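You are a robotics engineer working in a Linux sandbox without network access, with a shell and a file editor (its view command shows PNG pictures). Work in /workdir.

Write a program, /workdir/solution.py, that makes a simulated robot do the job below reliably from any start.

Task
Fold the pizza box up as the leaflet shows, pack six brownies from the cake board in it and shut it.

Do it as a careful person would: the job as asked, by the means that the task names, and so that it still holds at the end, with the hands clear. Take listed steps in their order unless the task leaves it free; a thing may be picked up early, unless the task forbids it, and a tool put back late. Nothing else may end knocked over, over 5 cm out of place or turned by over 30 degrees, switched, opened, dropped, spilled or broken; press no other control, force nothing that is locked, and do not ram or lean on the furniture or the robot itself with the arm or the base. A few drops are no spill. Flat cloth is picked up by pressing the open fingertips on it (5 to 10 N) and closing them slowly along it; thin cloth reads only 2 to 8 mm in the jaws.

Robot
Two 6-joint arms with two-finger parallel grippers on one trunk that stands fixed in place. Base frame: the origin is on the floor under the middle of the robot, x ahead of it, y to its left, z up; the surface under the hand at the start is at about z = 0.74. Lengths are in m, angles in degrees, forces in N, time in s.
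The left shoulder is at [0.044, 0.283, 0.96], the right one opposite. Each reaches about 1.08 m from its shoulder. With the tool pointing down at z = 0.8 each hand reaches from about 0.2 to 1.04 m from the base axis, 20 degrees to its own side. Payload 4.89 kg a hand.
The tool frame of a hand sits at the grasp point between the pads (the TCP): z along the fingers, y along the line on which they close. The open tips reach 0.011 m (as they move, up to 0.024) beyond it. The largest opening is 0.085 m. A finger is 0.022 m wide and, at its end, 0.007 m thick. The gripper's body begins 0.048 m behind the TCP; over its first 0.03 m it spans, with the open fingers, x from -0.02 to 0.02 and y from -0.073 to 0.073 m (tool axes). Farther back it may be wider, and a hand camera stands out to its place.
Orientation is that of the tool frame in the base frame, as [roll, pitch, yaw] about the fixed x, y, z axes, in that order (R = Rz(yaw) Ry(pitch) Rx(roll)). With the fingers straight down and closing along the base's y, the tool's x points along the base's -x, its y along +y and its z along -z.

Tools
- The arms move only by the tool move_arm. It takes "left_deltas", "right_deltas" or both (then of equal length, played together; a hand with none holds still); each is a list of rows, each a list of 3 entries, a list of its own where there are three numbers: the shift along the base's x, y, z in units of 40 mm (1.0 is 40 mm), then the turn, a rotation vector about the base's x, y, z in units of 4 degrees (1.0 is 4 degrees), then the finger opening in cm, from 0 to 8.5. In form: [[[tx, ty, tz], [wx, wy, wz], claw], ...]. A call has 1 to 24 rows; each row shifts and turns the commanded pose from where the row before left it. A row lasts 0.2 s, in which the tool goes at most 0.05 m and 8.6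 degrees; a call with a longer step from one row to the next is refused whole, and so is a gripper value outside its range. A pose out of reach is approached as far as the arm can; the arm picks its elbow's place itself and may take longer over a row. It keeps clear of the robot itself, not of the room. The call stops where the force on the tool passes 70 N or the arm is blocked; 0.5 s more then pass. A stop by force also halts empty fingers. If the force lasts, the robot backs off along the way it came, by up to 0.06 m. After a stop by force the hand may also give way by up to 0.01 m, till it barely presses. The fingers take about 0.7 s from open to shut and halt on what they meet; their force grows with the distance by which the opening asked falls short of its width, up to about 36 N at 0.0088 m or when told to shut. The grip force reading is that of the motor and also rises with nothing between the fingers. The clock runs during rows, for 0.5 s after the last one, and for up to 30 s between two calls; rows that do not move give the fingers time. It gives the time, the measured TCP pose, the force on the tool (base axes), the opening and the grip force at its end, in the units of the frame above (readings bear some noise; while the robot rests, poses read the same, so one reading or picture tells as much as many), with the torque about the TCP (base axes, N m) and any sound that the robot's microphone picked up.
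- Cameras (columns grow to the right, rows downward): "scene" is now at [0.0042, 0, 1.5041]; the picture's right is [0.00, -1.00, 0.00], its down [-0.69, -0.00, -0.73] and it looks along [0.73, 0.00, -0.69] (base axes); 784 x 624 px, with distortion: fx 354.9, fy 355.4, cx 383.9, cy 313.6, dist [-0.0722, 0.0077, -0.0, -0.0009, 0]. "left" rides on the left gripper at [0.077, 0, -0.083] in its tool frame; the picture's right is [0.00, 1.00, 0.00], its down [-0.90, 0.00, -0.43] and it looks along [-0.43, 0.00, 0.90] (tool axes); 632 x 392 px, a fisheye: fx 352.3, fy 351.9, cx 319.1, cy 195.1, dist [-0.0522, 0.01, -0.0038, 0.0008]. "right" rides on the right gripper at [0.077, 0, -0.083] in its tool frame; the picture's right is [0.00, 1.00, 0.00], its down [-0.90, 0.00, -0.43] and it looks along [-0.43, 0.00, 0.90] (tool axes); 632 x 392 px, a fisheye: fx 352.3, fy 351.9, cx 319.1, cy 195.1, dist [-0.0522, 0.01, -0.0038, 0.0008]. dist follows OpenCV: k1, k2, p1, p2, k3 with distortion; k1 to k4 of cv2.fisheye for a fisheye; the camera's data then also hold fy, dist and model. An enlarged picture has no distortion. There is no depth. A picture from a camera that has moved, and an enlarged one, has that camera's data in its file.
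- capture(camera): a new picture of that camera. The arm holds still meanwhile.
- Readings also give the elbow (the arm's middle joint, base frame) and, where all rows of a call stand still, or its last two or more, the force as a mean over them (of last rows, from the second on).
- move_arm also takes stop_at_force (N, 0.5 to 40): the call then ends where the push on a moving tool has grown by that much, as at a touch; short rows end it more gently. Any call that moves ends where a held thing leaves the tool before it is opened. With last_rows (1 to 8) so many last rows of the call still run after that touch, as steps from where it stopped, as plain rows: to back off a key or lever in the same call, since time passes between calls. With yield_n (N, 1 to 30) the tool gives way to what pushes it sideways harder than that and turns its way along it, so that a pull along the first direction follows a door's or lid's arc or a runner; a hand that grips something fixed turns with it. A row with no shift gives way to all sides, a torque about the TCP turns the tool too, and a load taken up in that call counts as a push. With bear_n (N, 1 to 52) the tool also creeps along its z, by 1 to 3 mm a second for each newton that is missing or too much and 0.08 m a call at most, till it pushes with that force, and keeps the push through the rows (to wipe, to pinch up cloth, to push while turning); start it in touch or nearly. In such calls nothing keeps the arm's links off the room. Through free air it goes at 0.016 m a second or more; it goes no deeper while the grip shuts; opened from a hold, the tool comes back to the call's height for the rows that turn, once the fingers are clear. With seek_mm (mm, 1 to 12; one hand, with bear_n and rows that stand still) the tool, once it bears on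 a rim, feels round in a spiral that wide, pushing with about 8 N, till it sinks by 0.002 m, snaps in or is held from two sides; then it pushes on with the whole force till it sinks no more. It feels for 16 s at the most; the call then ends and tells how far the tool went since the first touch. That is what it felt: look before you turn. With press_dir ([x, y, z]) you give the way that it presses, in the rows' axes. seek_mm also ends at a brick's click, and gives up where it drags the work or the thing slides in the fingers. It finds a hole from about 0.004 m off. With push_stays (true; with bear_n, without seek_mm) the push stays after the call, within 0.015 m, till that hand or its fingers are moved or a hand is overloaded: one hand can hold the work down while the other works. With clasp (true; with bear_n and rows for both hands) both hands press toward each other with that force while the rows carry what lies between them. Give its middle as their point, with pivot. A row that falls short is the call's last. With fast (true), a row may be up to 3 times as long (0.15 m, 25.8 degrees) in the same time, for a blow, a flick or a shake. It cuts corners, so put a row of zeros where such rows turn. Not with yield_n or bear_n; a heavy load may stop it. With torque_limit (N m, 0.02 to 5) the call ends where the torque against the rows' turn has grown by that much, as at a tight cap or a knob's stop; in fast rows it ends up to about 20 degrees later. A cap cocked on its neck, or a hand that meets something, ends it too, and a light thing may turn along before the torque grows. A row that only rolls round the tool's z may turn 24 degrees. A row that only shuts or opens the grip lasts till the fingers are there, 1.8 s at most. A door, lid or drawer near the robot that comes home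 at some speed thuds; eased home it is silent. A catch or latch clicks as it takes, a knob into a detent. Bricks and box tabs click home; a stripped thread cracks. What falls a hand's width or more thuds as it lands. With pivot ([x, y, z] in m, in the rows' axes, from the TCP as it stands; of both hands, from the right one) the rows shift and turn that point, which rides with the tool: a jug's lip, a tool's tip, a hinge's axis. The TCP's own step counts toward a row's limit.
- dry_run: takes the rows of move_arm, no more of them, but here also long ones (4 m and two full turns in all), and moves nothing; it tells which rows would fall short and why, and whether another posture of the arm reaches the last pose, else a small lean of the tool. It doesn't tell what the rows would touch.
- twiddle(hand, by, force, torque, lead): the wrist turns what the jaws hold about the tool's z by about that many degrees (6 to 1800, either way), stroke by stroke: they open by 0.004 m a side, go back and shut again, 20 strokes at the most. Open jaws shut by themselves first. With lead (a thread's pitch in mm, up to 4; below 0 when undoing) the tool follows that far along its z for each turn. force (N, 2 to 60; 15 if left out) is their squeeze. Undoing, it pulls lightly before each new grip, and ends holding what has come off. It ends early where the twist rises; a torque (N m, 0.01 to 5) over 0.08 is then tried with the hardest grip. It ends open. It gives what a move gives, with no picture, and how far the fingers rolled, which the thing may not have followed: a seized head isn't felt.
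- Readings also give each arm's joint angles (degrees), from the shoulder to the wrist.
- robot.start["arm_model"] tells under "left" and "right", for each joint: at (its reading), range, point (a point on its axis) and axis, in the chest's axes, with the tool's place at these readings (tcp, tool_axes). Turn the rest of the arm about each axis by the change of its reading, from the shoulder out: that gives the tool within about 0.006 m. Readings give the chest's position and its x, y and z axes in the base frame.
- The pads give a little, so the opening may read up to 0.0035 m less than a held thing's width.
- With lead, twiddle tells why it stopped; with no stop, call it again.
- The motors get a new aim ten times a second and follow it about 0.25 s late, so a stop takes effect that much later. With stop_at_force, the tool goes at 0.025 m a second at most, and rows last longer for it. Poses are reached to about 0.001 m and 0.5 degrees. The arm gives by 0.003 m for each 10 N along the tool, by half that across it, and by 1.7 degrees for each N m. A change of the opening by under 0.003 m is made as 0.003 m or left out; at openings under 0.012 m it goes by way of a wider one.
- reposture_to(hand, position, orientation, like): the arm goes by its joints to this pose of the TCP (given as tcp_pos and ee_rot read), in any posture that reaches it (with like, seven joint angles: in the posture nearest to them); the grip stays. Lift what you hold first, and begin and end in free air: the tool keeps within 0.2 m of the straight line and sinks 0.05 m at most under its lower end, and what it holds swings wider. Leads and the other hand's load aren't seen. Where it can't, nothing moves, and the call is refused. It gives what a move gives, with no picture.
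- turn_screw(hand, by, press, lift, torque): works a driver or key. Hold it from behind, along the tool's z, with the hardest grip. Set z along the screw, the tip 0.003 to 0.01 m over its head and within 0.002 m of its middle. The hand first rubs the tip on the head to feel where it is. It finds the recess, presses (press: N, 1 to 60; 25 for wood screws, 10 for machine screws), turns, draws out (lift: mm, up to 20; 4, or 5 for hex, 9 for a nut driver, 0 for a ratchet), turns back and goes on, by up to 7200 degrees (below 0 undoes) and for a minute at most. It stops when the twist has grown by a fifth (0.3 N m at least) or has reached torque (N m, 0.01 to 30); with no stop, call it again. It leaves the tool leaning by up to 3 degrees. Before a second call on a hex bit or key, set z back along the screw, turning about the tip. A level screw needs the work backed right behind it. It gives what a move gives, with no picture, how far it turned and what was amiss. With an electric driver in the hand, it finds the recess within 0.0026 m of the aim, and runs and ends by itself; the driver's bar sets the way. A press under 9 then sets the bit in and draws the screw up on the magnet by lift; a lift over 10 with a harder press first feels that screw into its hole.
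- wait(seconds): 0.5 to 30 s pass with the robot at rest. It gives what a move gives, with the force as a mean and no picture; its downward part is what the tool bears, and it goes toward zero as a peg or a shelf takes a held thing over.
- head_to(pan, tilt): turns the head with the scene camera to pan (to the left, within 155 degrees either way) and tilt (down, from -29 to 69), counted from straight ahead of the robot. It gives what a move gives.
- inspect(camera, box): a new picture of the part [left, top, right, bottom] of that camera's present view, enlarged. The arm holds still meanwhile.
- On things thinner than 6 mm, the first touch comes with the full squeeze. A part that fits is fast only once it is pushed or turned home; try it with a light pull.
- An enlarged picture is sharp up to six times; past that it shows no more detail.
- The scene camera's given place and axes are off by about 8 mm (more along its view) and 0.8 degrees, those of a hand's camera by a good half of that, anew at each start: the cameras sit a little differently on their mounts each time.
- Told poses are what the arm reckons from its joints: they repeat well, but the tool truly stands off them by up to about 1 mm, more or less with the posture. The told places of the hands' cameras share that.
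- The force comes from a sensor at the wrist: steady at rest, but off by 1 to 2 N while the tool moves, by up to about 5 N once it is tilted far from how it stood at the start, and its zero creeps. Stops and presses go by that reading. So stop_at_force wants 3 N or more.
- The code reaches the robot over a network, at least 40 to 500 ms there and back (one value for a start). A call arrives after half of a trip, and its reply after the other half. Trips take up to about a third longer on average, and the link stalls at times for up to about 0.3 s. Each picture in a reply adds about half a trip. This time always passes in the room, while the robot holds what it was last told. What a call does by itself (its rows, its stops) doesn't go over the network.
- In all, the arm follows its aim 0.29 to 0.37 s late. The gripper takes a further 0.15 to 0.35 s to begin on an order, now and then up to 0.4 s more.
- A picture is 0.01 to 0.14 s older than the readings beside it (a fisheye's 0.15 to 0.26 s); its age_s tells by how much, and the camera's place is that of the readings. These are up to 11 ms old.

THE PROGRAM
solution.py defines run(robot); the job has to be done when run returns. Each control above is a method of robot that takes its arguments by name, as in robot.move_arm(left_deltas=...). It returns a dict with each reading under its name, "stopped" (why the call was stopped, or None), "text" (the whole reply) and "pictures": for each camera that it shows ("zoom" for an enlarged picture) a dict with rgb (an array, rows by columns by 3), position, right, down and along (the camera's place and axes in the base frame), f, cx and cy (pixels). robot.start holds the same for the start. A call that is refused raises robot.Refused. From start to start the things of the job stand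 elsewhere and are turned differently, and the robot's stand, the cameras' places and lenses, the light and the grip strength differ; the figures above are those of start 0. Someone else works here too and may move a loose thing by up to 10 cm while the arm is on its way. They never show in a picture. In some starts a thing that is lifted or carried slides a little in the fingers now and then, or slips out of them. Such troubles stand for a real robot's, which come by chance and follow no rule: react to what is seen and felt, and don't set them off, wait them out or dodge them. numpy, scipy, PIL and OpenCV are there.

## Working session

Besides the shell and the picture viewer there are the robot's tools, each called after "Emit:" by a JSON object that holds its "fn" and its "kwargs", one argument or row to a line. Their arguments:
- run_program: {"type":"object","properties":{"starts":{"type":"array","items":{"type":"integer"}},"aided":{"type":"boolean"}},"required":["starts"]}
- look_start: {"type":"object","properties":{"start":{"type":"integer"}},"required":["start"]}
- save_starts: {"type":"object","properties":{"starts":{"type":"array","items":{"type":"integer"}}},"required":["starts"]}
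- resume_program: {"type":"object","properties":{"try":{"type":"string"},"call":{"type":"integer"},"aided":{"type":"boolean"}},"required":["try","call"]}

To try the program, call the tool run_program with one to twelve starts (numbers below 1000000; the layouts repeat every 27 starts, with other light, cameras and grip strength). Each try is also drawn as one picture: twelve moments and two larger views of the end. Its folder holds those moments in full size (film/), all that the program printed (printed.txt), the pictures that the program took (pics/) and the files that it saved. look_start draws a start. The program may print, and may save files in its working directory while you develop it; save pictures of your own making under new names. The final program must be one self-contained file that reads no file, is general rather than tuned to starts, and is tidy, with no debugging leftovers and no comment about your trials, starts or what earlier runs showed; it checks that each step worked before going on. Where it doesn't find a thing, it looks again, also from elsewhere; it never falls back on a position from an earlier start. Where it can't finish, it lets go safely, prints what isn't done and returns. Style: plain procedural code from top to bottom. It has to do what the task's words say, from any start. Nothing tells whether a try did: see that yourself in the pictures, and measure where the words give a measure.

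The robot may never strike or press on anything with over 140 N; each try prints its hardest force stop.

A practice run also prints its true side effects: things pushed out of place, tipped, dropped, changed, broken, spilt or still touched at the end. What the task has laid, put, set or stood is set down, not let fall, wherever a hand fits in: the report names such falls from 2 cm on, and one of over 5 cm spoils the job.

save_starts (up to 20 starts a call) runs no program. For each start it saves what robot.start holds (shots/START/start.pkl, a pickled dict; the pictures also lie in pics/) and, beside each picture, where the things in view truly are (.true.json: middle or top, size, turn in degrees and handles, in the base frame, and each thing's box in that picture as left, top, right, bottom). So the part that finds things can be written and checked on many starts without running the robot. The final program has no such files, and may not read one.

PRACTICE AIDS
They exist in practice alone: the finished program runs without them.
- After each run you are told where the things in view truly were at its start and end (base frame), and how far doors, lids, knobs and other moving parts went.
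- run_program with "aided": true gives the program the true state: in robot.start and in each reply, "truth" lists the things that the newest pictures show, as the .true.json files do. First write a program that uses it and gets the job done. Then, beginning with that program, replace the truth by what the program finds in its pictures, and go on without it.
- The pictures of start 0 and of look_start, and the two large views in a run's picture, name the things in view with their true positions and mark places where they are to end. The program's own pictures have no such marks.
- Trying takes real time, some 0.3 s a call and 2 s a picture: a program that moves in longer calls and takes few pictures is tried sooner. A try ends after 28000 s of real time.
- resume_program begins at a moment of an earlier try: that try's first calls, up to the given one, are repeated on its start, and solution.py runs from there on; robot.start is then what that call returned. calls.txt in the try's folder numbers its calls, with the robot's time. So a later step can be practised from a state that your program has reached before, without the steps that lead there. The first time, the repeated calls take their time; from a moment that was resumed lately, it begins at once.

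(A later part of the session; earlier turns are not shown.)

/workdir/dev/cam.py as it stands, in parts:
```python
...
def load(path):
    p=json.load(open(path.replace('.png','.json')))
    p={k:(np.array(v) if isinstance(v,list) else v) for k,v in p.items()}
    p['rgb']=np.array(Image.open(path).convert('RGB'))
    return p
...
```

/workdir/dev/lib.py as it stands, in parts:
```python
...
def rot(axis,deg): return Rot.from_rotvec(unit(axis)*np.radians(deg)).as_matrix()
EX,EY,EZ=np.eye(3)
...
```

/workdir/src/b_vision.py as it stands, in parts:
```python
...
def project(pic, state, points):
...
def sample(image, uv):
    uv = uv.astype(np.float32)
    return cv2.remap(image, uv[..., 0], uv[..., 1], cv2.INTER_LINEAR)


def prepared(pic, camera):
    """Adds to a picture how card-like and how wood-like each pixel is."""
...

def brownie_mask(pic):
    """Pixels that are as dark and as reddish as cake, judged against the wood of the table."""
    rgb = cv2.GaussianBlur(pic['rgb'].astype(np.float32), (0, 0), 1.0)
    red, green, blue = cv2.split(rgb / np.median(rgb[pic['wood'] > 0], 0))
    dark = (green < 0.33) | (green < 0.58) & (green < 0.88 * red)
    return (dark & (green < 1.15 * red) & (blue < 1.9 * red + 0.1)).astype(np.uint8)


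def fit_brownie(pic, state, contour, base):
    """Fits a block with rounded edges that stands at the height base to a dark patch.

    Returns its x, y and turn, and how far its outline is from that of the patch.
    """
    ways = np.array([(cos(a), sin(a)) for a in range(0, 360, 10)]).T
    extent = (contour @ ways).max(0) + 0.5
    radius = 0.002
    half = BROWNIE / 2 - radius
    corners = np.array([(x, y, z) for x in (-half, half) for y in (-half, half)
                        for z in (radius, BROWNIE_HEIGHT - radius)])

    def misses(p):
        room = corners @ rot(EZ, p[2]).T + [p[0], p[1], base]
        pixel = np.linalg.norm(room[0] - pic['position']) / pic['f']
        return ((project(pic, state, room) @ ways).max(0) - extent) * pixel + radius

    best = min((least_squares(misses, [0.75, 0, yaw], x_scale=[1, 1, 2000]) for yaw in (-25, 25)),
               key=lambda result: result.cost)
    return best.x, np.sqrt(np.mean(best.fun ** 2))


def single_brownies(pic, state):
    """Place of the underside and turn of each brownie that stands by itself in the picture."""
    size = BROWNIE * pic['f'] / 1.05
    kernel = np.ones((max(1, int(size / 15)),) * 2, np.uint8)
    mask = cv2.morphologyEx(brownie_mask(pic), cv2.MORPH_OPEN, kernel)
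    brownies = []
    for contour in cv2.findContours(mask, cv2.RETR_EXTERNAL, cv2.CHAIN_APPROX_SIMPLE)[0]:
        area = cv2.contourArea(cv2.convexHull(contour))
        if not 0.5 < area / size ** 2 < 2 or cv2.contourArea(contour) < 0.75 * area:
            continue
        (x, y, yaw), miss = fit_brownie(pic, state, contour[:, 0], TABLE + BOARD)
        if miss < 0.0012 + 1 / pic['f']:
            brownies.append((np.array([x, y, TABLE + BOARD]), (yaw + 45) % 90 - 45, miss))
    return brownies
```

View /workdir/o.jpg

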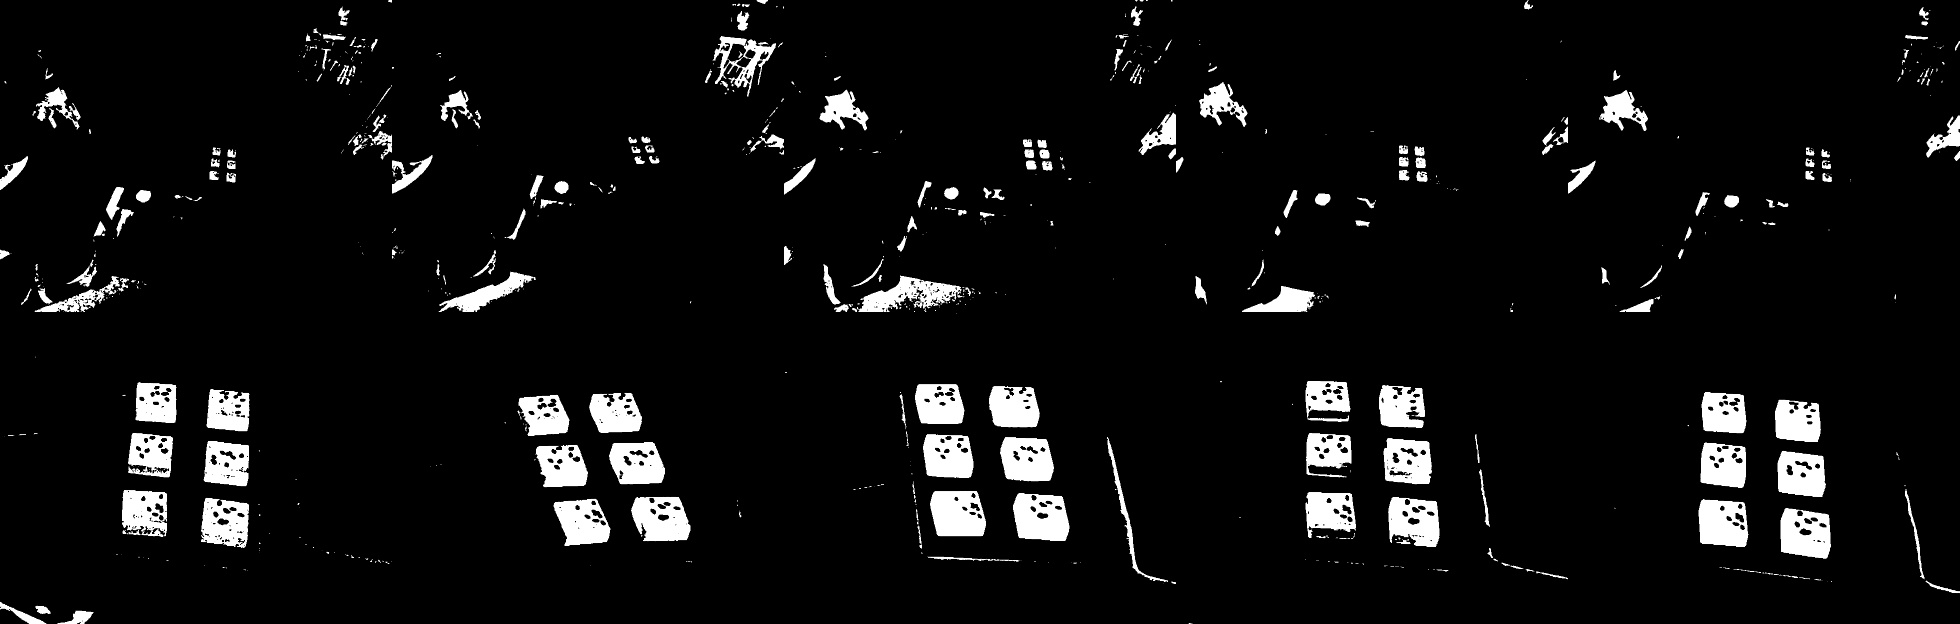

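```bash
cd /workdir && python3 - <<'E'
s=open('src/b_vision.py').read()
i=s.index('def brownie_mask'); j=s.index('def fit_brownie'); k=s.index('def single_brownies')
s=s[:i]+'''def tints(pic):
    """Per pixel: is it dark and reddish like cake, and how green is it beside the table's wood?"""
    rgb = cv2.GaussianBlur(pic['rgb'].astype(np.float32), (0, 0), 1.0) + 1
    red, green, _ = cv2.split(rgb / np.median(rgb[pic['wood'] > 0], 0))
    cake = (green < 0.36) & (green < 1.15 * red) | (green < 0.58) & (green < 0.9 * red)
    return cake.astype(np.uint8), green / red


'''+s[j:k]+'''def single_brownies(pic, state):
    """Middle of the underside and turn of each brownie that stands free on the board or the table."""
    cake, greenness = tints(pic)
    size = BROWNIE * pic['f'] / 1.05
    cake = cv2.morphologyEx(cake, cv2.MORPH_OPEN, np.ones((int(size / 30) * 2 + 1,) * 2, np.uint8))
    ring = np.array([(-0.028, -0.015, 0), (-0.028, 0, 0), (-0.028, 0.015, 0), (-0.018, 0.028, 0), (-0.018, -0.028, 0)])
    brownies = []
    for contour in cv2.findContours(cake, cv2.RETR_EXTERNAL, cv2.CHAIN_APPROX_SIMPLE)[0]:
        area = cv2.contourArea(cv2.convexHull(contour))
        if not 0.5 < area / size ** 2 < 2 or cv2.contourArea(contour) < 0.6 * area:
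            continue
        place, yaw, miss = fit_brownie(pic, state, contour[:, 0], TABLE + BOARD)
        ground = np.median(sample(greenness, project(pic, state, place + ring @ rot(EZ, yaw).T)[None]))
        if ground < 1.025:
            place, yaw, miss = fit_brownie(pic, state, contour[:, 0], TABLE)
        if miss < 0.0018 and 0.9 < ground < 1.18:
            brownies.append((place, yaw))
    return brownies
'''
s=s.replace("    return best.x, np.sqrt(np.mean(best.fun ** 2))","    return np.array([*best.x[:2], base]), (best.x[2] + 45) % 90 - 45, np.sqrt(np.mean(best.fun ** 2))")
s=s.replace("Returns its x, y and turn, and","Returns its place and turn, and")
open('src/b_vision.py','w').write(s)
E
cat > dev/tb.py <<'E'
exec(open('/workdir/dev/tv.py').read().split("if __name__")[0])
OUT=pickle.load(open('/tmp/cal.pkl','rb')); ims=[]
for s in (5,11,13,15,17):
    D=pickle.load(open('/workdir/runs/045_start%d/D.pkl'%s,'rb')); st=OUT[s]
    T=[t for t in D['truth2'] if t['name']=='brownie']
    for k in ('scene','board'):
        p=prepared(D[k],'scene'); t=time.time(); L=single_brownies(p,st); print(s,k,len(L),end=' ')
        for q,yaw in L:
            b=min(T,key=lambda t:np.linalg.norm(t['centre'][:2]-q[:2]))
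            print(np.round(1000*(q-b['centre']+[0,0,.01]),1),'%.1f'%((yaw-b['yaw']+45)%90-45),end='')
        print()
E
python3 dev/tb.py; grep -h "over\|^B\|^A\|^90\|seated\|rel" runs/024_start6/log.txt | cut -c1-150 | sed "s,err \[[^]]*\],,"; cat runs/031_start6/log.txt | grep -v ZOOM | sed "s,err \[[^]]*\],," | cut -c1-200
```

```text
5 scene 0 
5 board 5 [-0.3  0.5 -0. ] 1.4[-0.3  0.5 -0. ] 0.5[-0.3  0.2 -0. ] 1.3[-0.3  0.6 -0. ] 0.7[-0.3  0.4 -0. ] 0.4
11 scene 0 
11 board 5 [-1.9  0.6 -0. ] -2.4[-1.2  0.8 -0. ] -0.2[-2.4  0.6 -0. ] -0.1[-2.1 -0.  -0. ] -2.6[-2.2  1.4 -0. ] -0.9
13 scene 6 [  9.9  -1.8 -10. ] 0.4[  9.3  -1.7 -10. ] 0.5[ 11.7  -1.8 -10. ] 1.7[ 10.6  -1.7 -10. ] -0.5[ 12.4  -2.5 -10. ] 1.0[ 12.8  -0.8 -10. ] 0.4
13 board 6 [-1.3  0.1 -0. ] 0.0[-1.6 -0.4 -0. ] -0.0[-1.9  0.5 -0. ] 0.3[-2. -0. -0.] -0.7[-1.2 -0.1 -0. ] 0.2[-1.3  0.2 -0. ] -0.3
15 scene 5 [ 11.4  -1.  -10. ] 0.2[ 10.2  -0.1 -10. ] 0.5[ 13.   -0.7 -10. ] 0.0[ 11.2  -0.7 -10. ] 0.2[ 12.6  -0.7 -10. ] 1.7
15 board 3 [ 1.7  0.3 -0. ] -0.4[ 0.9 -0.1 -0. ] -0.6[ 0.7  0.2 -0. ] 0.3
17 scene 0 
17 board 6 [-1.1  1.7 -0. ] -0.7[-1.6  1.2 -0. ] -0.2[-1.4  2.2 -0. ] -0.6[-1.9  1.7 -0. ] 0.1[-1.2  1.5 -0. ] -0.1[-1.8  1.3 -0. ] -0.1
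seated left p [-159.    39.8   24.1]  F [-8.9  1.   3.7] w 0.0 10.0  {'box': ([1.0, -0.0, 1.0], -13.0, 0)}
A left p [-149.5   39.9   48.2]  F [-0.6 -0.4 -0.6] w 0.0 16.3  {'ls': 2.2, 'box': ([2.0, 0.0, 1.0], -13.0, 0)}
rel left p [-166.2   39.8   47.5]  F [ 0.1  0.  -0.4] w 0.0 15.9  {'ls': 2.2, 'box': ([2.0, 0.0, 1.0], -13.0, 0)}
seated left p [-157.7   39.7   24.1]  F [-11.1   0.6   4. ] w 0.0 11.0  {'ls': 2.1, 'box': ([2.0, 0.0, 1.0], -13.0, 0)}
A left p [-151.4   40.3   47.1]  F [-7.3  0.4 -0.9] w 0.0 10.3  {'ls': 28.2, 'box': ([2.0, 0.0, 1.0], -13.0, 0)}
rel left p [-165.9   40.    47.6]  F [ 0.  -0.5 -0.2] w 0.0 15.8  {'ls': 8.7, 'box': ([2.0, 0.0, 1.0], -13.0, 0)}
seated left p [-156.1   40.    24.1]  F [-9.9  0.3  1.5] w 0.0 9.9  {'ls': 8.2, 'box': ([2.0, 0.0, 1.0], -13.0, 0)}
B left p [-130.4   40.    63. ]  F [-4.8  0.1  1.1] w 0.0 10.1  {'ls': 61.5, 'box': ([3.0, 0.0, 1.0], -13.0, 0)}
90 left p [-108.4   40.    67.6]  F [-3.   1.  -0.4] w 0.0 10.2  {'ls': 86.8, 'box': ([3.0, 0.0, 1.0], -13.0, 0)}
over150 left p [-71.9  39.9  50.5]  F [-5.4  0.4  8.3] w 0.0 10.0  {'ls': 143.5, 'lbe': -13.7, 'lfe': -13.7, 'box': ([3.0, 0.0, 1.
over160 left p [-68.8  39.7  46.4]  F [-8.3  1.1 13.6] w 0.0 10.6  {'ls': 150.4, 'lbe': -32.8, 'lfe': -32.8, 'box': ([3.0, 0.0, 1.
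over168 left p [-66.4  39.8  41.5]  F [-2.6 -0.2  8.2] w 0.0 10.5  {'ls': 158.1, 'lbe': -63.7, 'lfe': -63.7, 'box': ([3.0, 0.0, 1.
seated left p [159.8  40.9  25. ]  F [ 8.6 -0.5 -0.3] w 0.0 10.1  {'rs': 0.7, 'ls': 84.8, 'lfe': -31.6, 'box': ([0.0, 0.0, 1.0], -13.
A left p [154.2  41.1  48.5]  F [ 6.8  0.3 -0.7] w 0.0 10.1  {'rs': 27.5, 'ls': 84.8, 'lfe': -31.6, 'box': ([0.0, 0.0, 1.0], -13.0, 0
rel left p [166.3  40.7  48.5]  F [-0.6 -0.1  0.2] w 0.0 16.4  {'rs': 8.3, 'ls': 84.8, 'lfe': -31.6, 'box': ([0.0, 0.0, 1.0], -13.0, 
seated left p [158.9  41.2  25.2]  F [ 8.4 -0.5  0.6] w 0.0 9.8  {'rs': 9.0, 'ls': 84.8, 'lfe': -31.6, 'box': ([0.0, 0.0, 1.0], -13.0
B left p [133.8  41.4  63.2]  F [ 3.7  0.8 -0.1] w 0.0 10.4  {'rs': 61.0, 'ls': 84.8, 'lfe': -31.6, 'box': ([0.0, 0.0, 1.0], -13.0, 0
90 left p [108.6  40.5  66.9]  F [ 2.8 -0.5 -1.2] w 0.0 9.6  {'rs': 90.4, 'ls': 84.8, 'lfe': -31.6, 'box': ([0.0, 0.0, 1.0], -13.0
over150 left p [73.5 40.8 51. ]  F [ 6.9 -1.   6.1] w 0.0 10.0  {'rs': 143.8, 'rbe': -14.4, 'ls': 84.8, 'rfe': -14.5, 'lfe': -31.6, '
over158 left p [72.1 40.8 49.3]  F [ 7.1 -0.6  8.2] w 0.0 9.7  {'rs': 147.1, 'rbe': -24.4, 'ls': 84.8, 'rfe': -24.4, 'lfe': -31.6, 'b
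box [742.7 191.1 740. ] -11.11208407563994
box [742.7 191.1 740. ] -11.11208407563994
b120 left p [ -0.1 -34.8  75. ]  F [-6.  -3.2 29.9] w 0.0 9.9  {'wt': 5.2, 'iw': 98.1, 'fw': 90.8, 'rfe': 91.4, 'lfe': 91.8, 'ls': 81.2, 'rs': 81.1, 'rbe': 84.4, 'box': ([0.0, -0.0, 1.0], -11.0, 0)}
   R [  3.1 -98.7  78.9] [ 0.6 -2.5 20.2]
b140 left p [  0.3 -37.9  60.3]  F [-3.4  2.1 21.9] w 0.0 10.6  {'wt': 16.9, 'iw': 105.2, 'fw': 90.6, 'rfe': 91.2, 'lfe': 91.2, 'rs': 83.1, 'ls': 83.2, 'rbe': 84.4, 'box': ([0.0, -0.0, 1.0], -11.0, 0)
   R [  3.  -97.8  78.8] [ 0.9 -0.8 19.8]
b160 left p [  0.8 -41.6  53.7]  F [-4.4  9.3 24.9] w 0.0 10.8  {'wt': 27.6, 'iw': 107.9, 'fw': 89.1, 'rfe': 89.5, 'lfe': 89.5, 'rs': 84.6, 'ls': 84.6, 'rbe': 84.4, 'box': ([0.0, -0.0, 1.0], -11.0, 0)
   R [  3.1 -98.6  78.5] [ 0.9 -2.6 19.7]
b170 left p [  0.9 -44.6  48.9]  F [-2.  12.4 19.9] w 0.0 10.1  {'wt': 38.8, 'iw': 109.5, 'fw': 89.1, 'rfe': 89.4, 'lfe': 89.4, 'rs': 85.8, 'ls': 85.8, 'rbe': 84.4, 'box': ([0.0, -0.0, 1.0], -11.0, 0)
   R [  3.1 -97.8  78. ] [ 1.  -0.6 18.5]
b180 left p [  1.3 -50.3  42.1]  F [ 1.6 12.  11.8] w 0.0 10.4  {'wt': 53.4, 'iw': 112.0, 'fw': 89.3, 'rfe': 89.5, 'lfe': 89.5, 'rs': 87.1, 'ls': 87.1, 'rbe': 84.4, 'box': ([0.0, -0.0, 2.0], -11.0, 0)
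   R [  3.2 -98.   76.9] [ 0.2 -1.9 18.8]
b185 left p [  0.6 -55.9  36.7]  F [1.9 6.6 3. ] w 0.0 10.4  {'iw': 113.9, 'wt': 63.5, 'fw': 90.0, 'rfe': 90.0, 'lfe': 90.0, 'rs': 88.0, 'ls': 88.0, 'rbe': 84.4, 'box': ([1.0, -1.0, 2.0], -11.0, 1)}
   R [  3.7 -97.6  76. ] [-0.4 -0.8 19.1]
in left p [  0.3 -57.6  35.8]  F [1.5 7.1 1.5] w 0.0 10.7  {'iw': 115.1, 'wt': 64.7, 'fw': 90.1, 'lfe': 89.9, 'rfe': 89.9, 'ls': 88.3, 'rs': 88.3, 'rbe': 84.4, 'box': ([1.0, -1.0, 2.0], -11.0, 1)}
ridge right p [  3.5 -91.8  78. ]  F [-3.3 -3.9 27. ] w 0.0 10.0  {'iw': 105.4, 'wt': 74.9, 'fw': 90.1, 'lfe': 89.7, 'rfe': 89.7, 'ls': 88.7, 'rs': 88.7, 'rbe': 84.4, 'box': ([1.0, -1.0, 1.0], -11.0, 
[]
ridge right p [  3.5 -84.9  78.8]  F [-5.2 -4.9 37.1] w 0.0 10.1  {'iw': 95.6, 'wt': 84.9, 'fw': 90.5, 'lfe': 90.0, 'rfe': 90.0, 'ls': 89.0, 'rs': 89.0, 'rbe': 84.4, 'box': ([1.0, -1.0, 1.0], -11.0, 0
['heard: click, click']
ridge right p [  3.5 -84.9  78.4]  F [-6.1 -6.3 49.1] w 0.0 9.9  {'iw': 91.1, 'wt': 89.4, 'fw': 90.5, 'lfe': 90.0, 'rfe': 90.0, 'ls': 89.2, 'rs': 89.2, 'rbe': 84.4, 'box': ([1.0, -1.0, 1.0], -11.0, 0)
[]
off left p [ -0.7 -30.5  65. ]  F [ 0.9  0.5 -0.7] w 0.0 16.1  {'wt': 90.8, 'fw': 90.4, 'iw': 89.7, 'rfe': 89.9, 'lfe': 89.9, 'ls': 89.3, 'rs': 89.3, 'lbe': 82.5, 'box': ([1.0, 2.0, 1.0], -11.0, 0)}
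  SHORT right 0.0279
free left p [-10.1  19.3 163.9]  F [ 1.4  0.3 -0.8] w 0.0 16.0  {'wt': 91.3, 'fw': 89.5, 'iw': 87.9, 'rfe': 89.6, 'lfe': 89.6, 'lbe': 82.5, 'ls': 89.3, 'rbe': 84.3, 'box': ([1.0, -3.0, 1.0], -11.0, 0)
```

```bash
cd /workdir && cat > /tmp/t.py <<'E'
exec(open('/workdir/dev/tv.py').read().split("if __name__")[0])
OUT=pickle.load(open('/tmp/cal.pkl','rb')); ims=[]
for s in (5,11,15):
    D=pickle.load(open('/workdir/runs/045_start%d/D.pkl'%s,'rb')); st=OUT[s]
    pic=prepared(D['board'],'scene'); cake,g=tints(pic)
    rgb = cv2.GaussianBlur(pic['rgb'].astype(np.float32), (0, 0), 1.0) + 1
    n=rgb / np.median(rgb[pic['wood'] > 0], 0)
    c=(slice(120,500),slice(200,640))
    ims.append(np.hstack([pic['rgb'][c][...,1]*1.0,cake[c]*255.0,np.clip((g[c]-0.6)*400,0,255),np.clip(n[c][...,1]*255,0,255)]))
cv2.imwrite('/workdir/o.jpg',np.vstack(ims))
E
python3 /tmp/t.py
```

```text
[ WARN:0@0.596] global loadsave.cpp:1063 imwrite_ Unsupported depth image for selected encoder is fallbacked to CV_8U.
```

View /workdir/o.jpg

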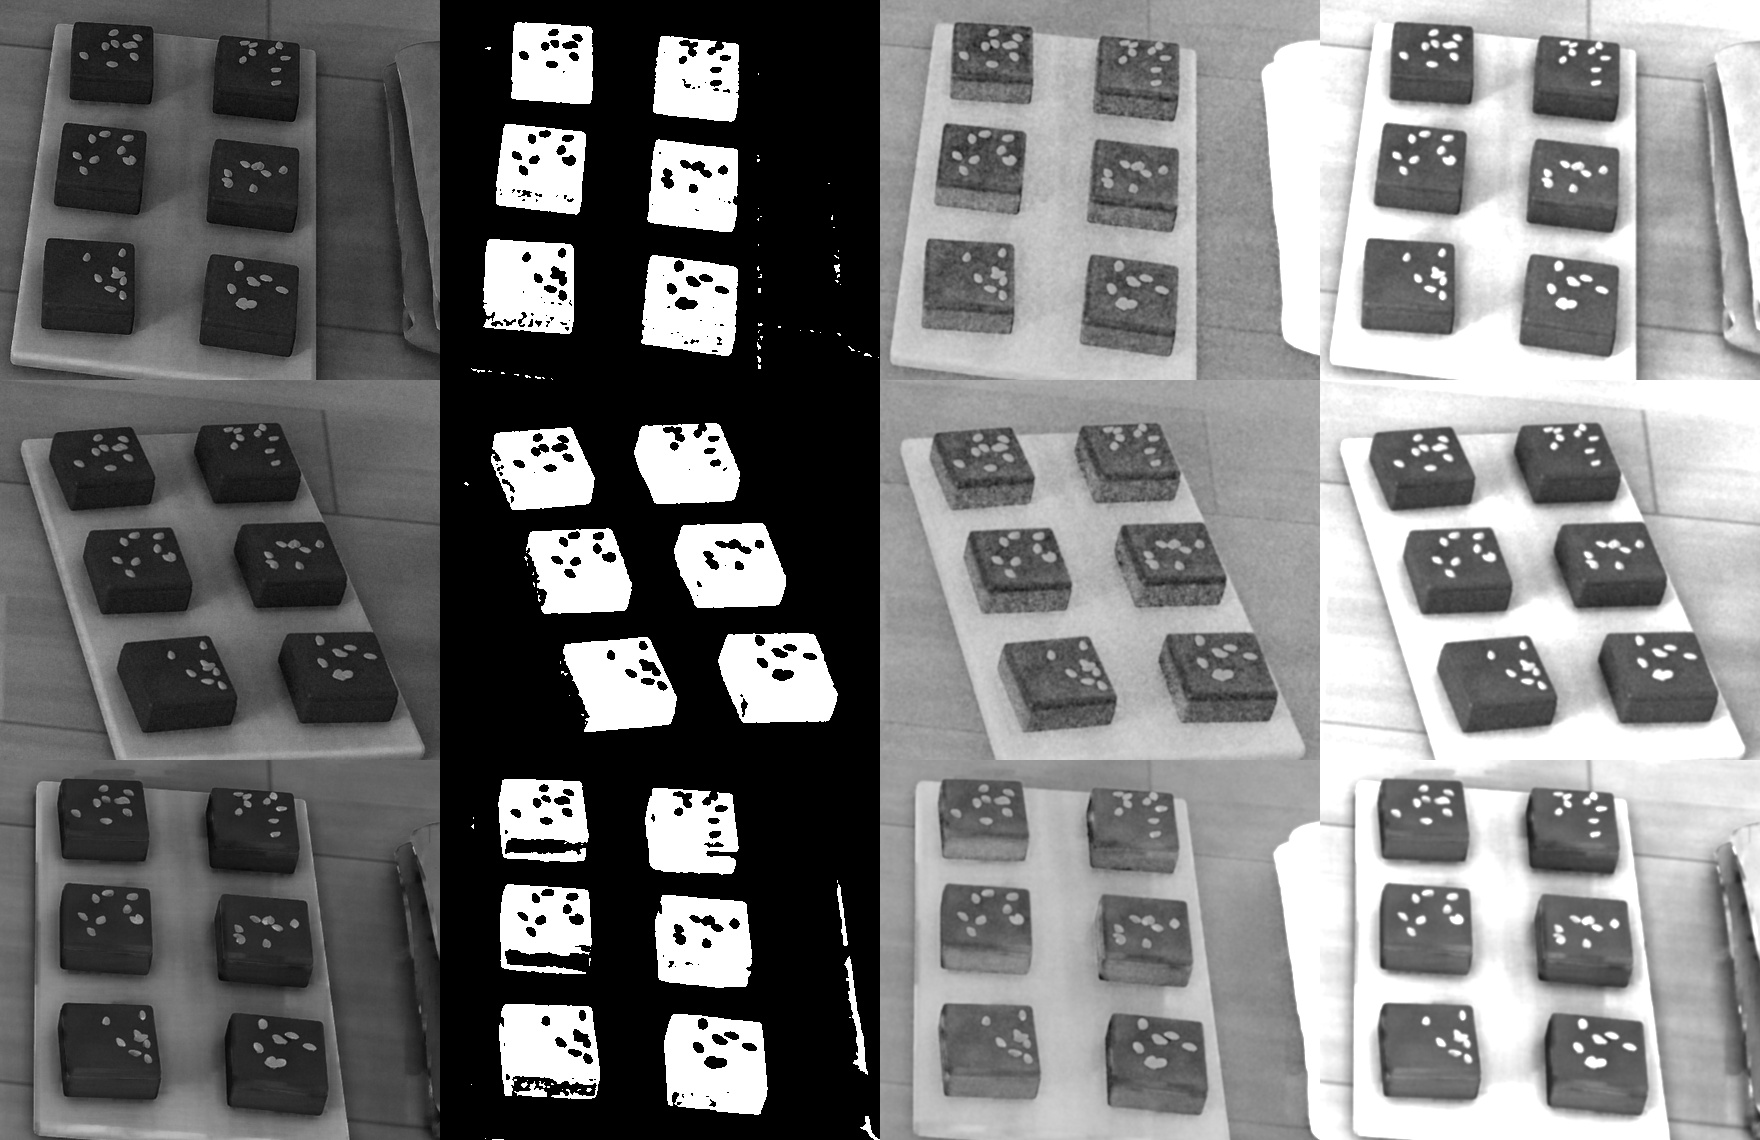

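```bash
cd /workdir && sed -i 's/cake = (green < 0.36) & (green < 1.15 \* red) | (green < 0.58) & (green < 0.9 \* red)/cake = (green < 0.53) \& (green < 1.12 * red) | (green < 0.62) \& (green < 0.92 * red)/' src/b_vision.py && python3 dev/tb.py | grep board; python3 - <<'E'
import json,glob,pickle,numpy as np
d=pickle.load(open('shots/0/start.pkl','rb')); print(d.keys()); print(d['text'][:600] if 'text' in d else '')
for s in range(27):
    T=json.load(open(glob.glob('shots/%d/pics/*scene.true.json'%s)[0])); T=T if isinstance(T,list) else T.get('things',T)
    N={t['name']:t for t in T}
    if s==0: print([t['name'] for t in T])
    b=N['pizza box']; br=np.array([t['centre'] for t in T if t['name']=='brownie'])
    print(s,b['centre'][:2],b['yaw'],len(br),br[:,:2].min(0),br[:,:2].max(0),[ (n,t['centre'],t['yaw']) for n,t in N.items() if 'board' in n or 'leaf' in n])
E
grep -h "^seated\|^A \|^B \|^rel\|^grip\|^bend\|^fw\|^ridge\|^fork\|^ear\|^wing\|^flap\|^up\|^under" runs/02[4-9]*/log.txt runs/03[0-6]*/log.txt | sed "s,err \[[^]]*\],," | cut -c1-130 | tail -60
```

```text
5 board 6 [-0.4  0.5 -0. ] 0.9[-0.5  0.1 -0. ] 0.9[-0.7  0.5 -0. ] 0.3[-0.7  0.2 -0. ] 1.1[-0.8  0.6 -0. ] 0.8[-0.7  0.3 -0. ] 0.2
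11 board 6 [-2.4  1.1 -0. ] -0.2[-1.7  1.1 -0. ] 1.4[-3.5  1.3 -0. ] 1.6[-3.1  1.  -0. ] 1.6[-2.5  0.2 -0. ] -0.8[-2.9  1.7 -0. ] 0.9
13 board 6 [-1.7  0.7 -0. ] 1.1[-2.  -0.3 -0. ] 0.4[-2.5  1.  -0. ] 1.4[-2.6  0.  -0. ] -0.8[-1.8  0.4 -0. ] 0.9[-2.   0.5 -0. ] 0.2
15 board 6 [ 1.2  0.6 -0. ] 0.7[ 0.5  0.4 -0. ] 0.1[ 0.2  0.1 -0. ] 0.5[ 0.  -0.3 -0. ] 0.9[-0.3  0.6 -0. ] 0.9[-0.3 -0.1 -0. ] -0.8
17 board 6 [-1.5  1.8 -0. ] -0.3[-1.9  1.  -0. ] 0.8[-1.6  2.3 -0. ] -0.0[-2.3  1.7 -0. ] 0.7[-1.7  1.8 -0. ] 0.3[-2.2  1.2 -0. ] 0.3
dict_keys(['stopped', 'text', 'clock', 'left_tcp_pos', 'left_ee_rot', 'left_ft_force', 'left_moment', 'left_grip_width', 'left_finger_force', 'left_joint angles', 'left_elbow', 'right_tcp_pos', 'right_ee_rot', 'right_ft_force', 'right_moment', 'right_grip_width', 'right_finger_force', 'right_joint angles', 'right_elbow', 'chest position', 'chest axes', 'head pan, tilt', 'pictures', 'arm_model'])
clock: 0.0
left_tcp_pos: [0.636, 0.218, 0.9897]
left_ee_rot: [-180.0, 0.0, -180.0]
left_ft_force: [0.0, 0.0, 0.0]
left_moment: [0.0, 0.0, 0.0]
left_grip_width: 0.0853
left_finger_force: 0.1
left_joint angles: [6.7, 17.4, 0.0, 92.5, 110.0, 90.0, 6.7]
left_elbow: [0.1849, 0.3979, 1.365]
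right_tcp_pos: [0.6708, -0.3596, 1.0594]
right_ee_rot: [-179.8, 0.1, -179.9]
right_ft_force: [0.0, 0.0, 0.0]
right_moment: [0.0, 0.0, 0.0]
right_grip_width: 0.0853
right_finger_force: 0.0
right_joint angles: [-6.9, 15.4, 0.0, 84.7, 100.1, 90.2, -7.0]
right_elbow: [0.173, -0.4269, 1.3699]
chest position: [0.0, -0.
['pizza box', 'brownie', 'pizza box inside', 'brownie', 'brownie', 'brownie', 'brownie', 'brownie', 'pizza box left side', 'pizza box left back ear', 'pizza box left front ear', 'pizza box back wall', 'pizza box left lid wing', 'folded teal t-shirt', 'pizza box front wall', 'folded teal t-shirt']
0 [0.789, 0.133] -18.0 6 [ 0.706 -0.282] [ 0.874 -0.185] []
1 [0.798, 0.13] 15.0 6 [ 0.637 -0.274] [ 0.807 -0.17 ] [('cake board', [0.722, -0.222, 0.745], -100.0)]
2 [0.821, 0.238] 27.0 6 [ 0.725 -0.138] [ 0.886 -0.058] []
3 [0.75, 0.19] 8.0 6 [ 0.609 -0.135] [ 0.774 -0.046] [('cake board', [0.691, -0.09, 0.745], -94.0)]
4 [0.784, 0.187] 7.0 6 [ 0.691 -0.183] [ 0.858 -0.089] []
5 [0.81, 0.323] 11.0 6 [ 0.642 -0.085] [ 0.803 -0.005] [('cake board', [0.722, -0.045, 0.745], -91.0)]
6 [0.77, 0.167] -30.0 6 [ 0.644 -0.21 ] [ 0.804 -0.132] [('cake board', [0.724, -0.171, 0.745], -90.0)]
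7 [0.785, 0.186] -14.0 6 [ 0.623 -0.182] [ 0.785 -0.1  ] []
8 [0.667, 0.219] -3.0 6 [ 0.639 -0.136] [ 0.802 -0.053] []
9 [0.837, 0.196] -13.0 6 [ 0.64  -0.139] [ 0.8   -0.061] [('cake board', [0.72, -0.1, 0.745], -90.0)]
10 [0.83, 0.274] -21.0 6 [ 0.658 -0.073] [0.826 0.022] []
11 [0.865, 0.185] 24.0 6 [ 0.769 -0.227] [ 0.942 -0.117] [('cake board', [0.856, -0.172, 0.745], -78.0)]
12 [0.699, 0.172] -23.0 6 [ 0.613 -0.184] [ 0.773 -0.105] [('cake board', [0.693, -0.144, 0.745], -90.0)]
13 [0.805, 0.135] 18.0 6 [ 0.73  -0.223] [ 0.895 -0.133] [('cake board', [0.813, -0.178, 0.745], -85.0)]
14 [0.772, 0.221] 9.0 6 [ 0.684 -0.15 ] [ 0.846 -0.068] [('cake board', [0.765, -0.109, 0.745], -89.0)]
15 [0.767, 0.212] -4.0 6 [ 0.66  -0.136] [ 0.823 -0.051] []
16 [0.794, 0.219] -14.0 6 [ 0.716 -0.124] [ 0.885 -0.026] [('cake board', [0.801, -0.075, 0.745], -98.0)]
17 [0.728, 0.15] -46.0 6 [ 0.673 -0.204] [ 0.836 -0.121] []
18 [0.729, 0.154] -11.0 6 [ 0.671 -0.168] [ 0.835 -0.082] []
19 [0.793, 0.179] 5.0 6 [ 0.649 -0.219] [ 0.816 -0.125] []
20 [0.763, 0.224] 30.0 6 [ 0.677 -0.118] [ 0.838 -0.039] []
21 [0.819, 0.272] 29.0 6 [ 0.628 -0.084] [ 0.789 -0.006] []
22 [0.731, 0.206] -11.0 6 [ 0.646 -0.145] [ 0.807 -0.065] [('cake board', [0.726, -0.105, 0.745], -91.0)]
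23 [0.834, 0.172] 20.0 6 [ 0.69  -0.239] [ 0.85  -0.161] []
24 [0.811, 0.152] -6.0 6 [ 0.69  -0.224] [ 0.854 -0.137] []
25 [0.786, 0.216] -21.0 6 [ 0.624 -0.17 ] [ 0.787 -0.086] [('cake board', [0.705, -0.128, 0.745], -88.0)]
26 [0.799, 0.249] 10.0 6 [ 0.62  -0.125] [ 0.78  -0.047] []
rel right p [-114.9  -88.7  123.2]  F [ 0.4 -0.8 -0.5] w 0.0 16.1  {'fw': 39.5, 'wt': 0.8, 'lfe': 82.3, 'rfe': 84.8, 'iw': 1.1, 'l
grip right p [ -26.4 -171.9   71.7]  F [ 2.1 -0.6  0.6] w 0.0024 14.5  {'iw': -0.3, 'fw': 39.3, 'lbe': 82.6, 'rbe': 84.4, 'lfe': 8
bend right p [ -26.3 -114.6   65.5]  F [2.  0.3 3. ] w 0.0024 14.8  {'iw': 91.6, 'wt': 11.3, 'fw': 16.6, 'lfe': 82.3, 'lbe': 82.6,
fw60 right p [   2.  -135.4   70.4]  F [ 0.7 -2.7  0. ] w 0.0 10.4  {'iw': 45.8, 'wt': 1.3, 'fw': 61.3, 'lbe': 82.5, 'rbe': 84.4, 
fw80 right p [   1.5 -111.7   80.6]  F [ 1.4 -2.5  0.2] w 0.0 10.0  {'wt': 1.3, 'iw': 45.8, 'fw': 81.5, 'lbe': 82.5, 'rfe': 87.5, 
fw90 right p [  2.2 -99.3  83.1]  F [ 1.1 -2.4  0.6] w 0.0 10.0  {'wt': 1.5, 'iw': 45.9, 'fw': 90.3, 'rfe': 90.1, 'lbe': 82.5, 'rb
ridge right p [  2.1 -98.   81. ]  F [-1.9 -0.7 21.2] w 0.0 10.0  {'wt': 4.2, 'iw': 57.6, 'fw': 89.6, 'rfe': 90.2, 'lbe': 82.5, 'r
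ridge right p [  2.1 -97.7  81. ]  F [-3.1 -1.7 20.6] w 0.0 9.8  {'wt': 4.3, 'iw': 57.6, 'fw': 89.9, 'rfe': 90.7, 'lfe': 89.8, 'lb
fw80 right p [  -0.  -107.5   86.4]  F [ 0.8 -2.2  0. ] w 0.0 16.0  {'iw': 46.0, 'wt': 1.4, 'fw': 79.7, 'lbe': 82.5, 'rbe': 84.4, 
fw90 right p [ -0.3 -94.8  88.6]  F [-0.1 -2.   0.4] w 0.0 10.2  {'iw': 46.0, 'wt': 1.4, 'fw': 89.5, 'lbe': 82.5, 'rbe': 84.4, 'rf
ridge right p [  0.  -92.6  83.5]  F [-3.4 -1.  24.3] w 0.0 10.2  {'wt': 7.8, 'iw': 75.9, 'fw': 88.8, 'rfe': 90.3, 'lbe': 82.5, 'l
ridge right p [  0.1 -92.1  83.4]  F [-4.3 -0.7 25.2] w 0.0 10.2  {'wt': 8.4, 'iw': 76.1, 'fw': 89.2, 'rfe': 91.0, 'lfe': 90.0, 'l
ridge right p [  1.2 -90.   79.3]  F [-5.8  1.3 43.9] w 0.0 10.3  {'wt': 71.7, 'iw': 104.8, 'fw': 89.6, 'lfe': 89.7, 'rfe': 89.8, 
ridge right p [  1.3 -91.9  79.6]  F [-5.  -1.1 34.5] w 0.0 10.3  {'iw': 105.1, 'wt': 71.6, 'fw': 89.6, 'lfe': 89.7, 'rfe': 89.8, 
ridge right p [  1.5 -90.1  79.5]  F [-6.9 -0.3 49.9] w 0.0 9.8  {'iw': 105.0, 'wt': 71.8, 'fw': 89.6, 'lfe': 89.7, 'rfe': 89.7, '
ridge right p [  3.5 -91.8  78. ]  F [-3.3 -3.9 27. ] w 0.0 10.0  {'iw': 105.4, 'wt': 74.9, 'fw': 90.1, 'lfe': 89.7, 'rfe': 89.7, 
ridge right p [  3.5 -84.9  78.8]  F [-5.2 -4.9 37.1] w 0.0 10.1  {'iw': 95.6, 'wt': 84.9, 'fw': 90.5, 'lfe': 90.0, 'rfe': 90.0, '
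ridge right p [  3.5 -84.9  78.4]  F [-6.1 -6.3 49.1] w 0.0 9.9  {'iw': 91.1, 'wt': 89.4, 'fw': 90.5, 'lfe': 90.0, 'rfe': 90.0, 'l
grip right p [  0.2 -83.2  47.7]  F [-0.5 -0.8 -0.2] w 0.008 19.7  {'wt': 91.2, 'iw': 89.3, 'fw': 89.6, 'rfe': 89.6, 'lfe': 89.6, 
under left p [  0.4 334.6  75.5]  F [ 1.3  1.3 -0.7] w 0.0 16.6  {'wt': 91.0, 'iw': 89.5, 'fw': 89.5, 'rfe': 89.6, 'lfe': 89.6, 'l
up left p [  0.3  87.9 243.3]  F [ 0.7  1.2 -0.3] w 0.0 16.5  {'wt': 90.2, 'iw': 90.3, 'fw': 89.5, 'rfe': 89.6, 'lfe': 89.6, 'rs':
grip left p [-130.1  222.8  145.6]  F [0.  1.8 0.3] w 0.0 16.7  {'wt': 90.1, 'iw': 90.4, 'fw': 89.5, 'rfe': 89.6, 'lfe': 89.6, 'll
wing90 left p [-91.3 194.5 173.1]  F [ 0.3  0.5 -0.4] w 0.0 16.0  {'wt': 90.1, 'iw': 90.4, 'fw': 89.5, 'rfe': 89.6, 'lfe': 89.6, '
wing140 left p [-61.1 204.3 163.1]  F [ 0.8 -0.4 -0.4] w 0.0 16.2  {'wt': 90.1, 'iw': 90.4, 'fw': 89.5, 'rfe': 89.6, 'lfe': 89.6, 
grip left p [ 62.5 258.  221.6]  F [ 1.3  0.4 -0.6] w 0.0 16.7  {'wt': 90.0, 'iw': 90.5, 'fw': 89.5, 'rfe': 89.6, 'lfe': 89.6, 'rs
wing90 left p [ 62.8 257.  219.7]  F [ 1.3  0.3 -0.4] w 0.0 16.1  {'wt': 90.0, 'iw': 90.5, 'fw': 89.5, 'rfe': 89.6, 'lfe': 89.6, '
wing140 left p [ 62.3 206.7 162.4]  F [0.5 1.5 0.8] w 0.0 16.0  {'wt': 90.0, 'iw': 90.5, 'fw': 89.5, 'rfe': 89.6, 'lfe': 89.6, 'rs
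grip left p [  0.2 265.9 189. ]  F [0.9 1.4 0.1] w 0.0 11.9  {'wt': 89.9, 'iw': 90.6, 'fw': 89.5, 'rfe': 89.6, 'lfe': 89.6, 'lf': 
flap left p [  0.9 246.   97.7]  F [-3.9 -1.1  0.7] w 0.0 11.8  {'wt': 89.9, 'iw': 90.6, 'fw': 89.5, 'lf': 1.2, 'l': 23.1, 'rfe': 
grip right p [ -0.3 -83.4  48. ]  F [ 0.3 -0.9 -0.3] w 0.008 19.7  {'wt': 91.3, 'iw': 89.3, 'fw': 89.5, 'lfe': 89.6, 'rfe': 89.6, 
ear left p [-78.7  44.   46.7]  F [ 1.   0.2 -0.2] w 0.0 16.0  {'wt': 91.2, 'iw': 89.3, 'fw': 89.5, 'lbe': 172.0, 'ls': 89.3, 'lfe
ear left p [-60.6 105.7 114.4]  F [ 0.2 -0.4 -0.3] w 0.0 15.8  {'wt': 91.2, 'iw': 89.3, 'fw': 89.5, 'lfe': 89.6, 'rfe': 89.6, 'lbe
ear left p [78.5 44.2 46.5]  F [-0.4 -0.   0.1] w 0.0 15.4  {'wt': 91.2, 'iw': 89.3, 'fw': 89.5, 'rbe': 172.0, 'rs': 89.3, 'lfe': 
ear left p [ 59.6 105.1 114.9]  F [ 0.2 -0.2 -0.1] w 0.0 16.3  {'wt': 91.2, 'iw': 89.3, 'fw': 89.5, 'lfe': 89.6, 'rfe': 89.6, 'rbe
under left p [ -0.3 335.2  75.5]  F [ 1.1  1.4 -0.4] w 0.0 15.8  {'wt': 91.1, 'iw': 89.4, 'fw': 89.5, 'lfe': 89.6, 'rfe': 89.6, 'l
up left p [ -0.3  69.1 241.1]  F [ 1.3  1.3 -0.3] w 0.0 15.9  {'wt': 90.2, 'iw': 90.4, 'fw': 90.0, 'lf': 2.3, 'rfe': 89.6, 'lfe': 
grip left p [-125.1  225.4  147.1]  F [1.  1.8 0.8] w 0.0 16.4  {'wt': 90.0, 'iw': 90.5, 'fw': 89.5, 'rfe': 89.6, 'lfe': 89.6, 'll
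wing90 left p [-92.1 202.8 169.4]  F [ 0.4  0.9 -0.1] w 0.0 16.1  {'wt': 89.9, 'iw': 90.6, 'fw': 89.5, 'rfe': 89.6, 'lfe': 89.6, '
wing105 left p [-84.2 203.1 168.3]  F [ 0.5  0.7 -0.1] w 0.0 16.6  {'wt': 89.9, 'iw': 90.6, 'fw': 89.5, 'rfe': 89.6, 'lfe': 89.6, 
grip left p [123.8 226.3 147.1]  F [1.3 1.  0.2] w 0.0 16.3  {'wt': 89.9, 'iw': 90.6, 'fw': 89.5, 'rfe': 89.6, 'lfe': 89.6, 'rlw':
wing90 left p [ 91.8 203.  168.9]  F [1.4 0.8 0. ] w 0.0 16.2  {'wt': 89.9, 'iw': 90.7, 'fw': 89.5, 'rfe': 89.6, 'lfe': 89.6, 'rlw
wing105 left p [ 83.2 203.5 168.4]  F [1.5 1.  0. ] w 0.0 16.4  {'wt': 89.9, 'iw': 90.7, 'fw': 89.5, 'rfe': 89.6, 'lfe': 89.6, 'rl
grip left p [ -0.6 267.  188.6]  F [ 1.5  1.  -0.2] w 0.0 12.1  {'wt': 89.8, 'iw': 90.7, 'fw': 89.5, 'rfe': 89.6, 'lfe': 89.6, 'lf
flap left p [ -0.3 254.8 107. ]  F [-2.9 -1.2  0.8] w 0.0 11.9  {'wt': 89.7, 'iw': 90.8, 'fw': 89.5, 'lf': 1.4, 'l': 4.8, 'rfe': 8
grip left p [-126.8  206.9  206.5]  F [0.8 0.7 0.3] w 0.0027 14.9  {'wt': 89.9, 'iw': 90.6, 'fw': 89.5, 'llw': -0.4, 'lfe': 89.6, 
wing left p [-80.6 180.6 225.4]  F [ 0.5 -0.4  0.3] w 0.0024 14.7  {'wt': 89.9, 'iw': 90.6, 'fw': 89.5, 'llw': 109.4, 'lfe': 89.6,
grip left p [125.9 210.  202.1]  F [ 0.8 -0.   0.1] w 0.0027 14.9  {'wt': 89.9, 'iw': 90.7, 'fw': 89.5, 'rlw': -0.4, 'lfe': 89.6, 
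wing left p [ 80.8 184.8 222.5]  F [ 1.1 -0.2 -0.2] w 0.0027 14.4  {'wt': 89.8, 'iw': 90.7, 'fw': 89.5, 'rlw': 109.4, 'lfe': 89.6,
grip left p [  0.  251.7 246.9]  F [1.1 0.6 0. ] w 0.0024 14.3  {'wt': 89.8, 'iw': 90.7, 'fw': 89.5, 'lf': 1.4, 'lfe': 89.6, 'l': 
flap left p [  0.4 243.4 105.3]  F [-3.3  0.7  1.9] w 0.0024 15.0  {'wt': 89.7, 'iw': 90.8, 'fw': 89.6, 'lf': 126.9, 'l': 5.8, 'lf
grip 4.4 right p [  38.4 -330.8   33. ]  F [ 0.  -0.5 -0.2] w 0.0444 0.5  {'lf': 64.9, 'l': 5.4, 'llw': 55.0, 'rlw': 55.1, 'fw': 8
up right p [  38.6 -331.   133.4]  F [ 0.  -0.4  0. ] w 0.044 0.0  {'lf': 64.9, 'l': 5.4, 'llw': 55.0, 'rlw': 55.1, 'wt': 88.2, 'f
grip 4.3 right p [-120.8 -309.7   35.5]  F [-0.8  0.4  5.1] w 0.0467 1.6  {'lf': 64.9, 'l': 5.4, 'llw': 55.0, 'rlw': 55.1, 'lfe': 
up right p [-120.4 -309.2   79.8]  F [-0.5  0.2 -0.9] w 0.0428 0.2  {'lf': 64.9, 'l': 5.4, 'llw': 55.0, 'rlw': 55.1, 'lfe': 89.6, 
grip 4.2 right p [ -40.1 -320.2   34.6]  F [-0.9 -0.3  3.2] w 0.0484 0.7  {'lf': 64.9, 'l': 5.4, 'llw': 55.0, 'rlw': 55.1, 'fw': 8
up right p [ -40.2 -319.9  133.6]  F [-0.3 -0.3 -0.6] w 0.0423 0.0  {'lf': 64.9, 'l': 5.4, 'llw': 55.0, 'rlw': 55.1, 'wt': 88.2, '
grip 4.1 right p [ -50.9 -396.8   33.4]  F [-0.2 -0.7 -0.4] w 0.042 1.6  {'lf': 64.9, 'l': 5.4, 'llw': 55.0, 'rlw': 55.1, 'bw': 18
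up right p [ -50.5 -396.6  133.6]  F [-0.9 -0.8 -0.7] w 0.042 0.6  {'lf': 64.9, 'l': 5.4, 'llw': 55.0, 'rlw': 55.1, 'bw': 18.0, 'l
grip 4.0 right p [-131.4 -385.4   32.7]  F [-1.1 -0.6  0.2] w 0.0396 0.2  {'lf': 64.7, 'l': 4.6, 'llw': 55.0, 'rlw': 55.1, 'bw': 1
up right p [-131.5 -385.1  133.1]  F [-0.3 -0.6 -1. ] w 0.0396 0.1  {'lf': 64.7, 'l': 4.6, 'llw': 55.0, 'rlw': 55.1, 'bw': 19.4, '
```

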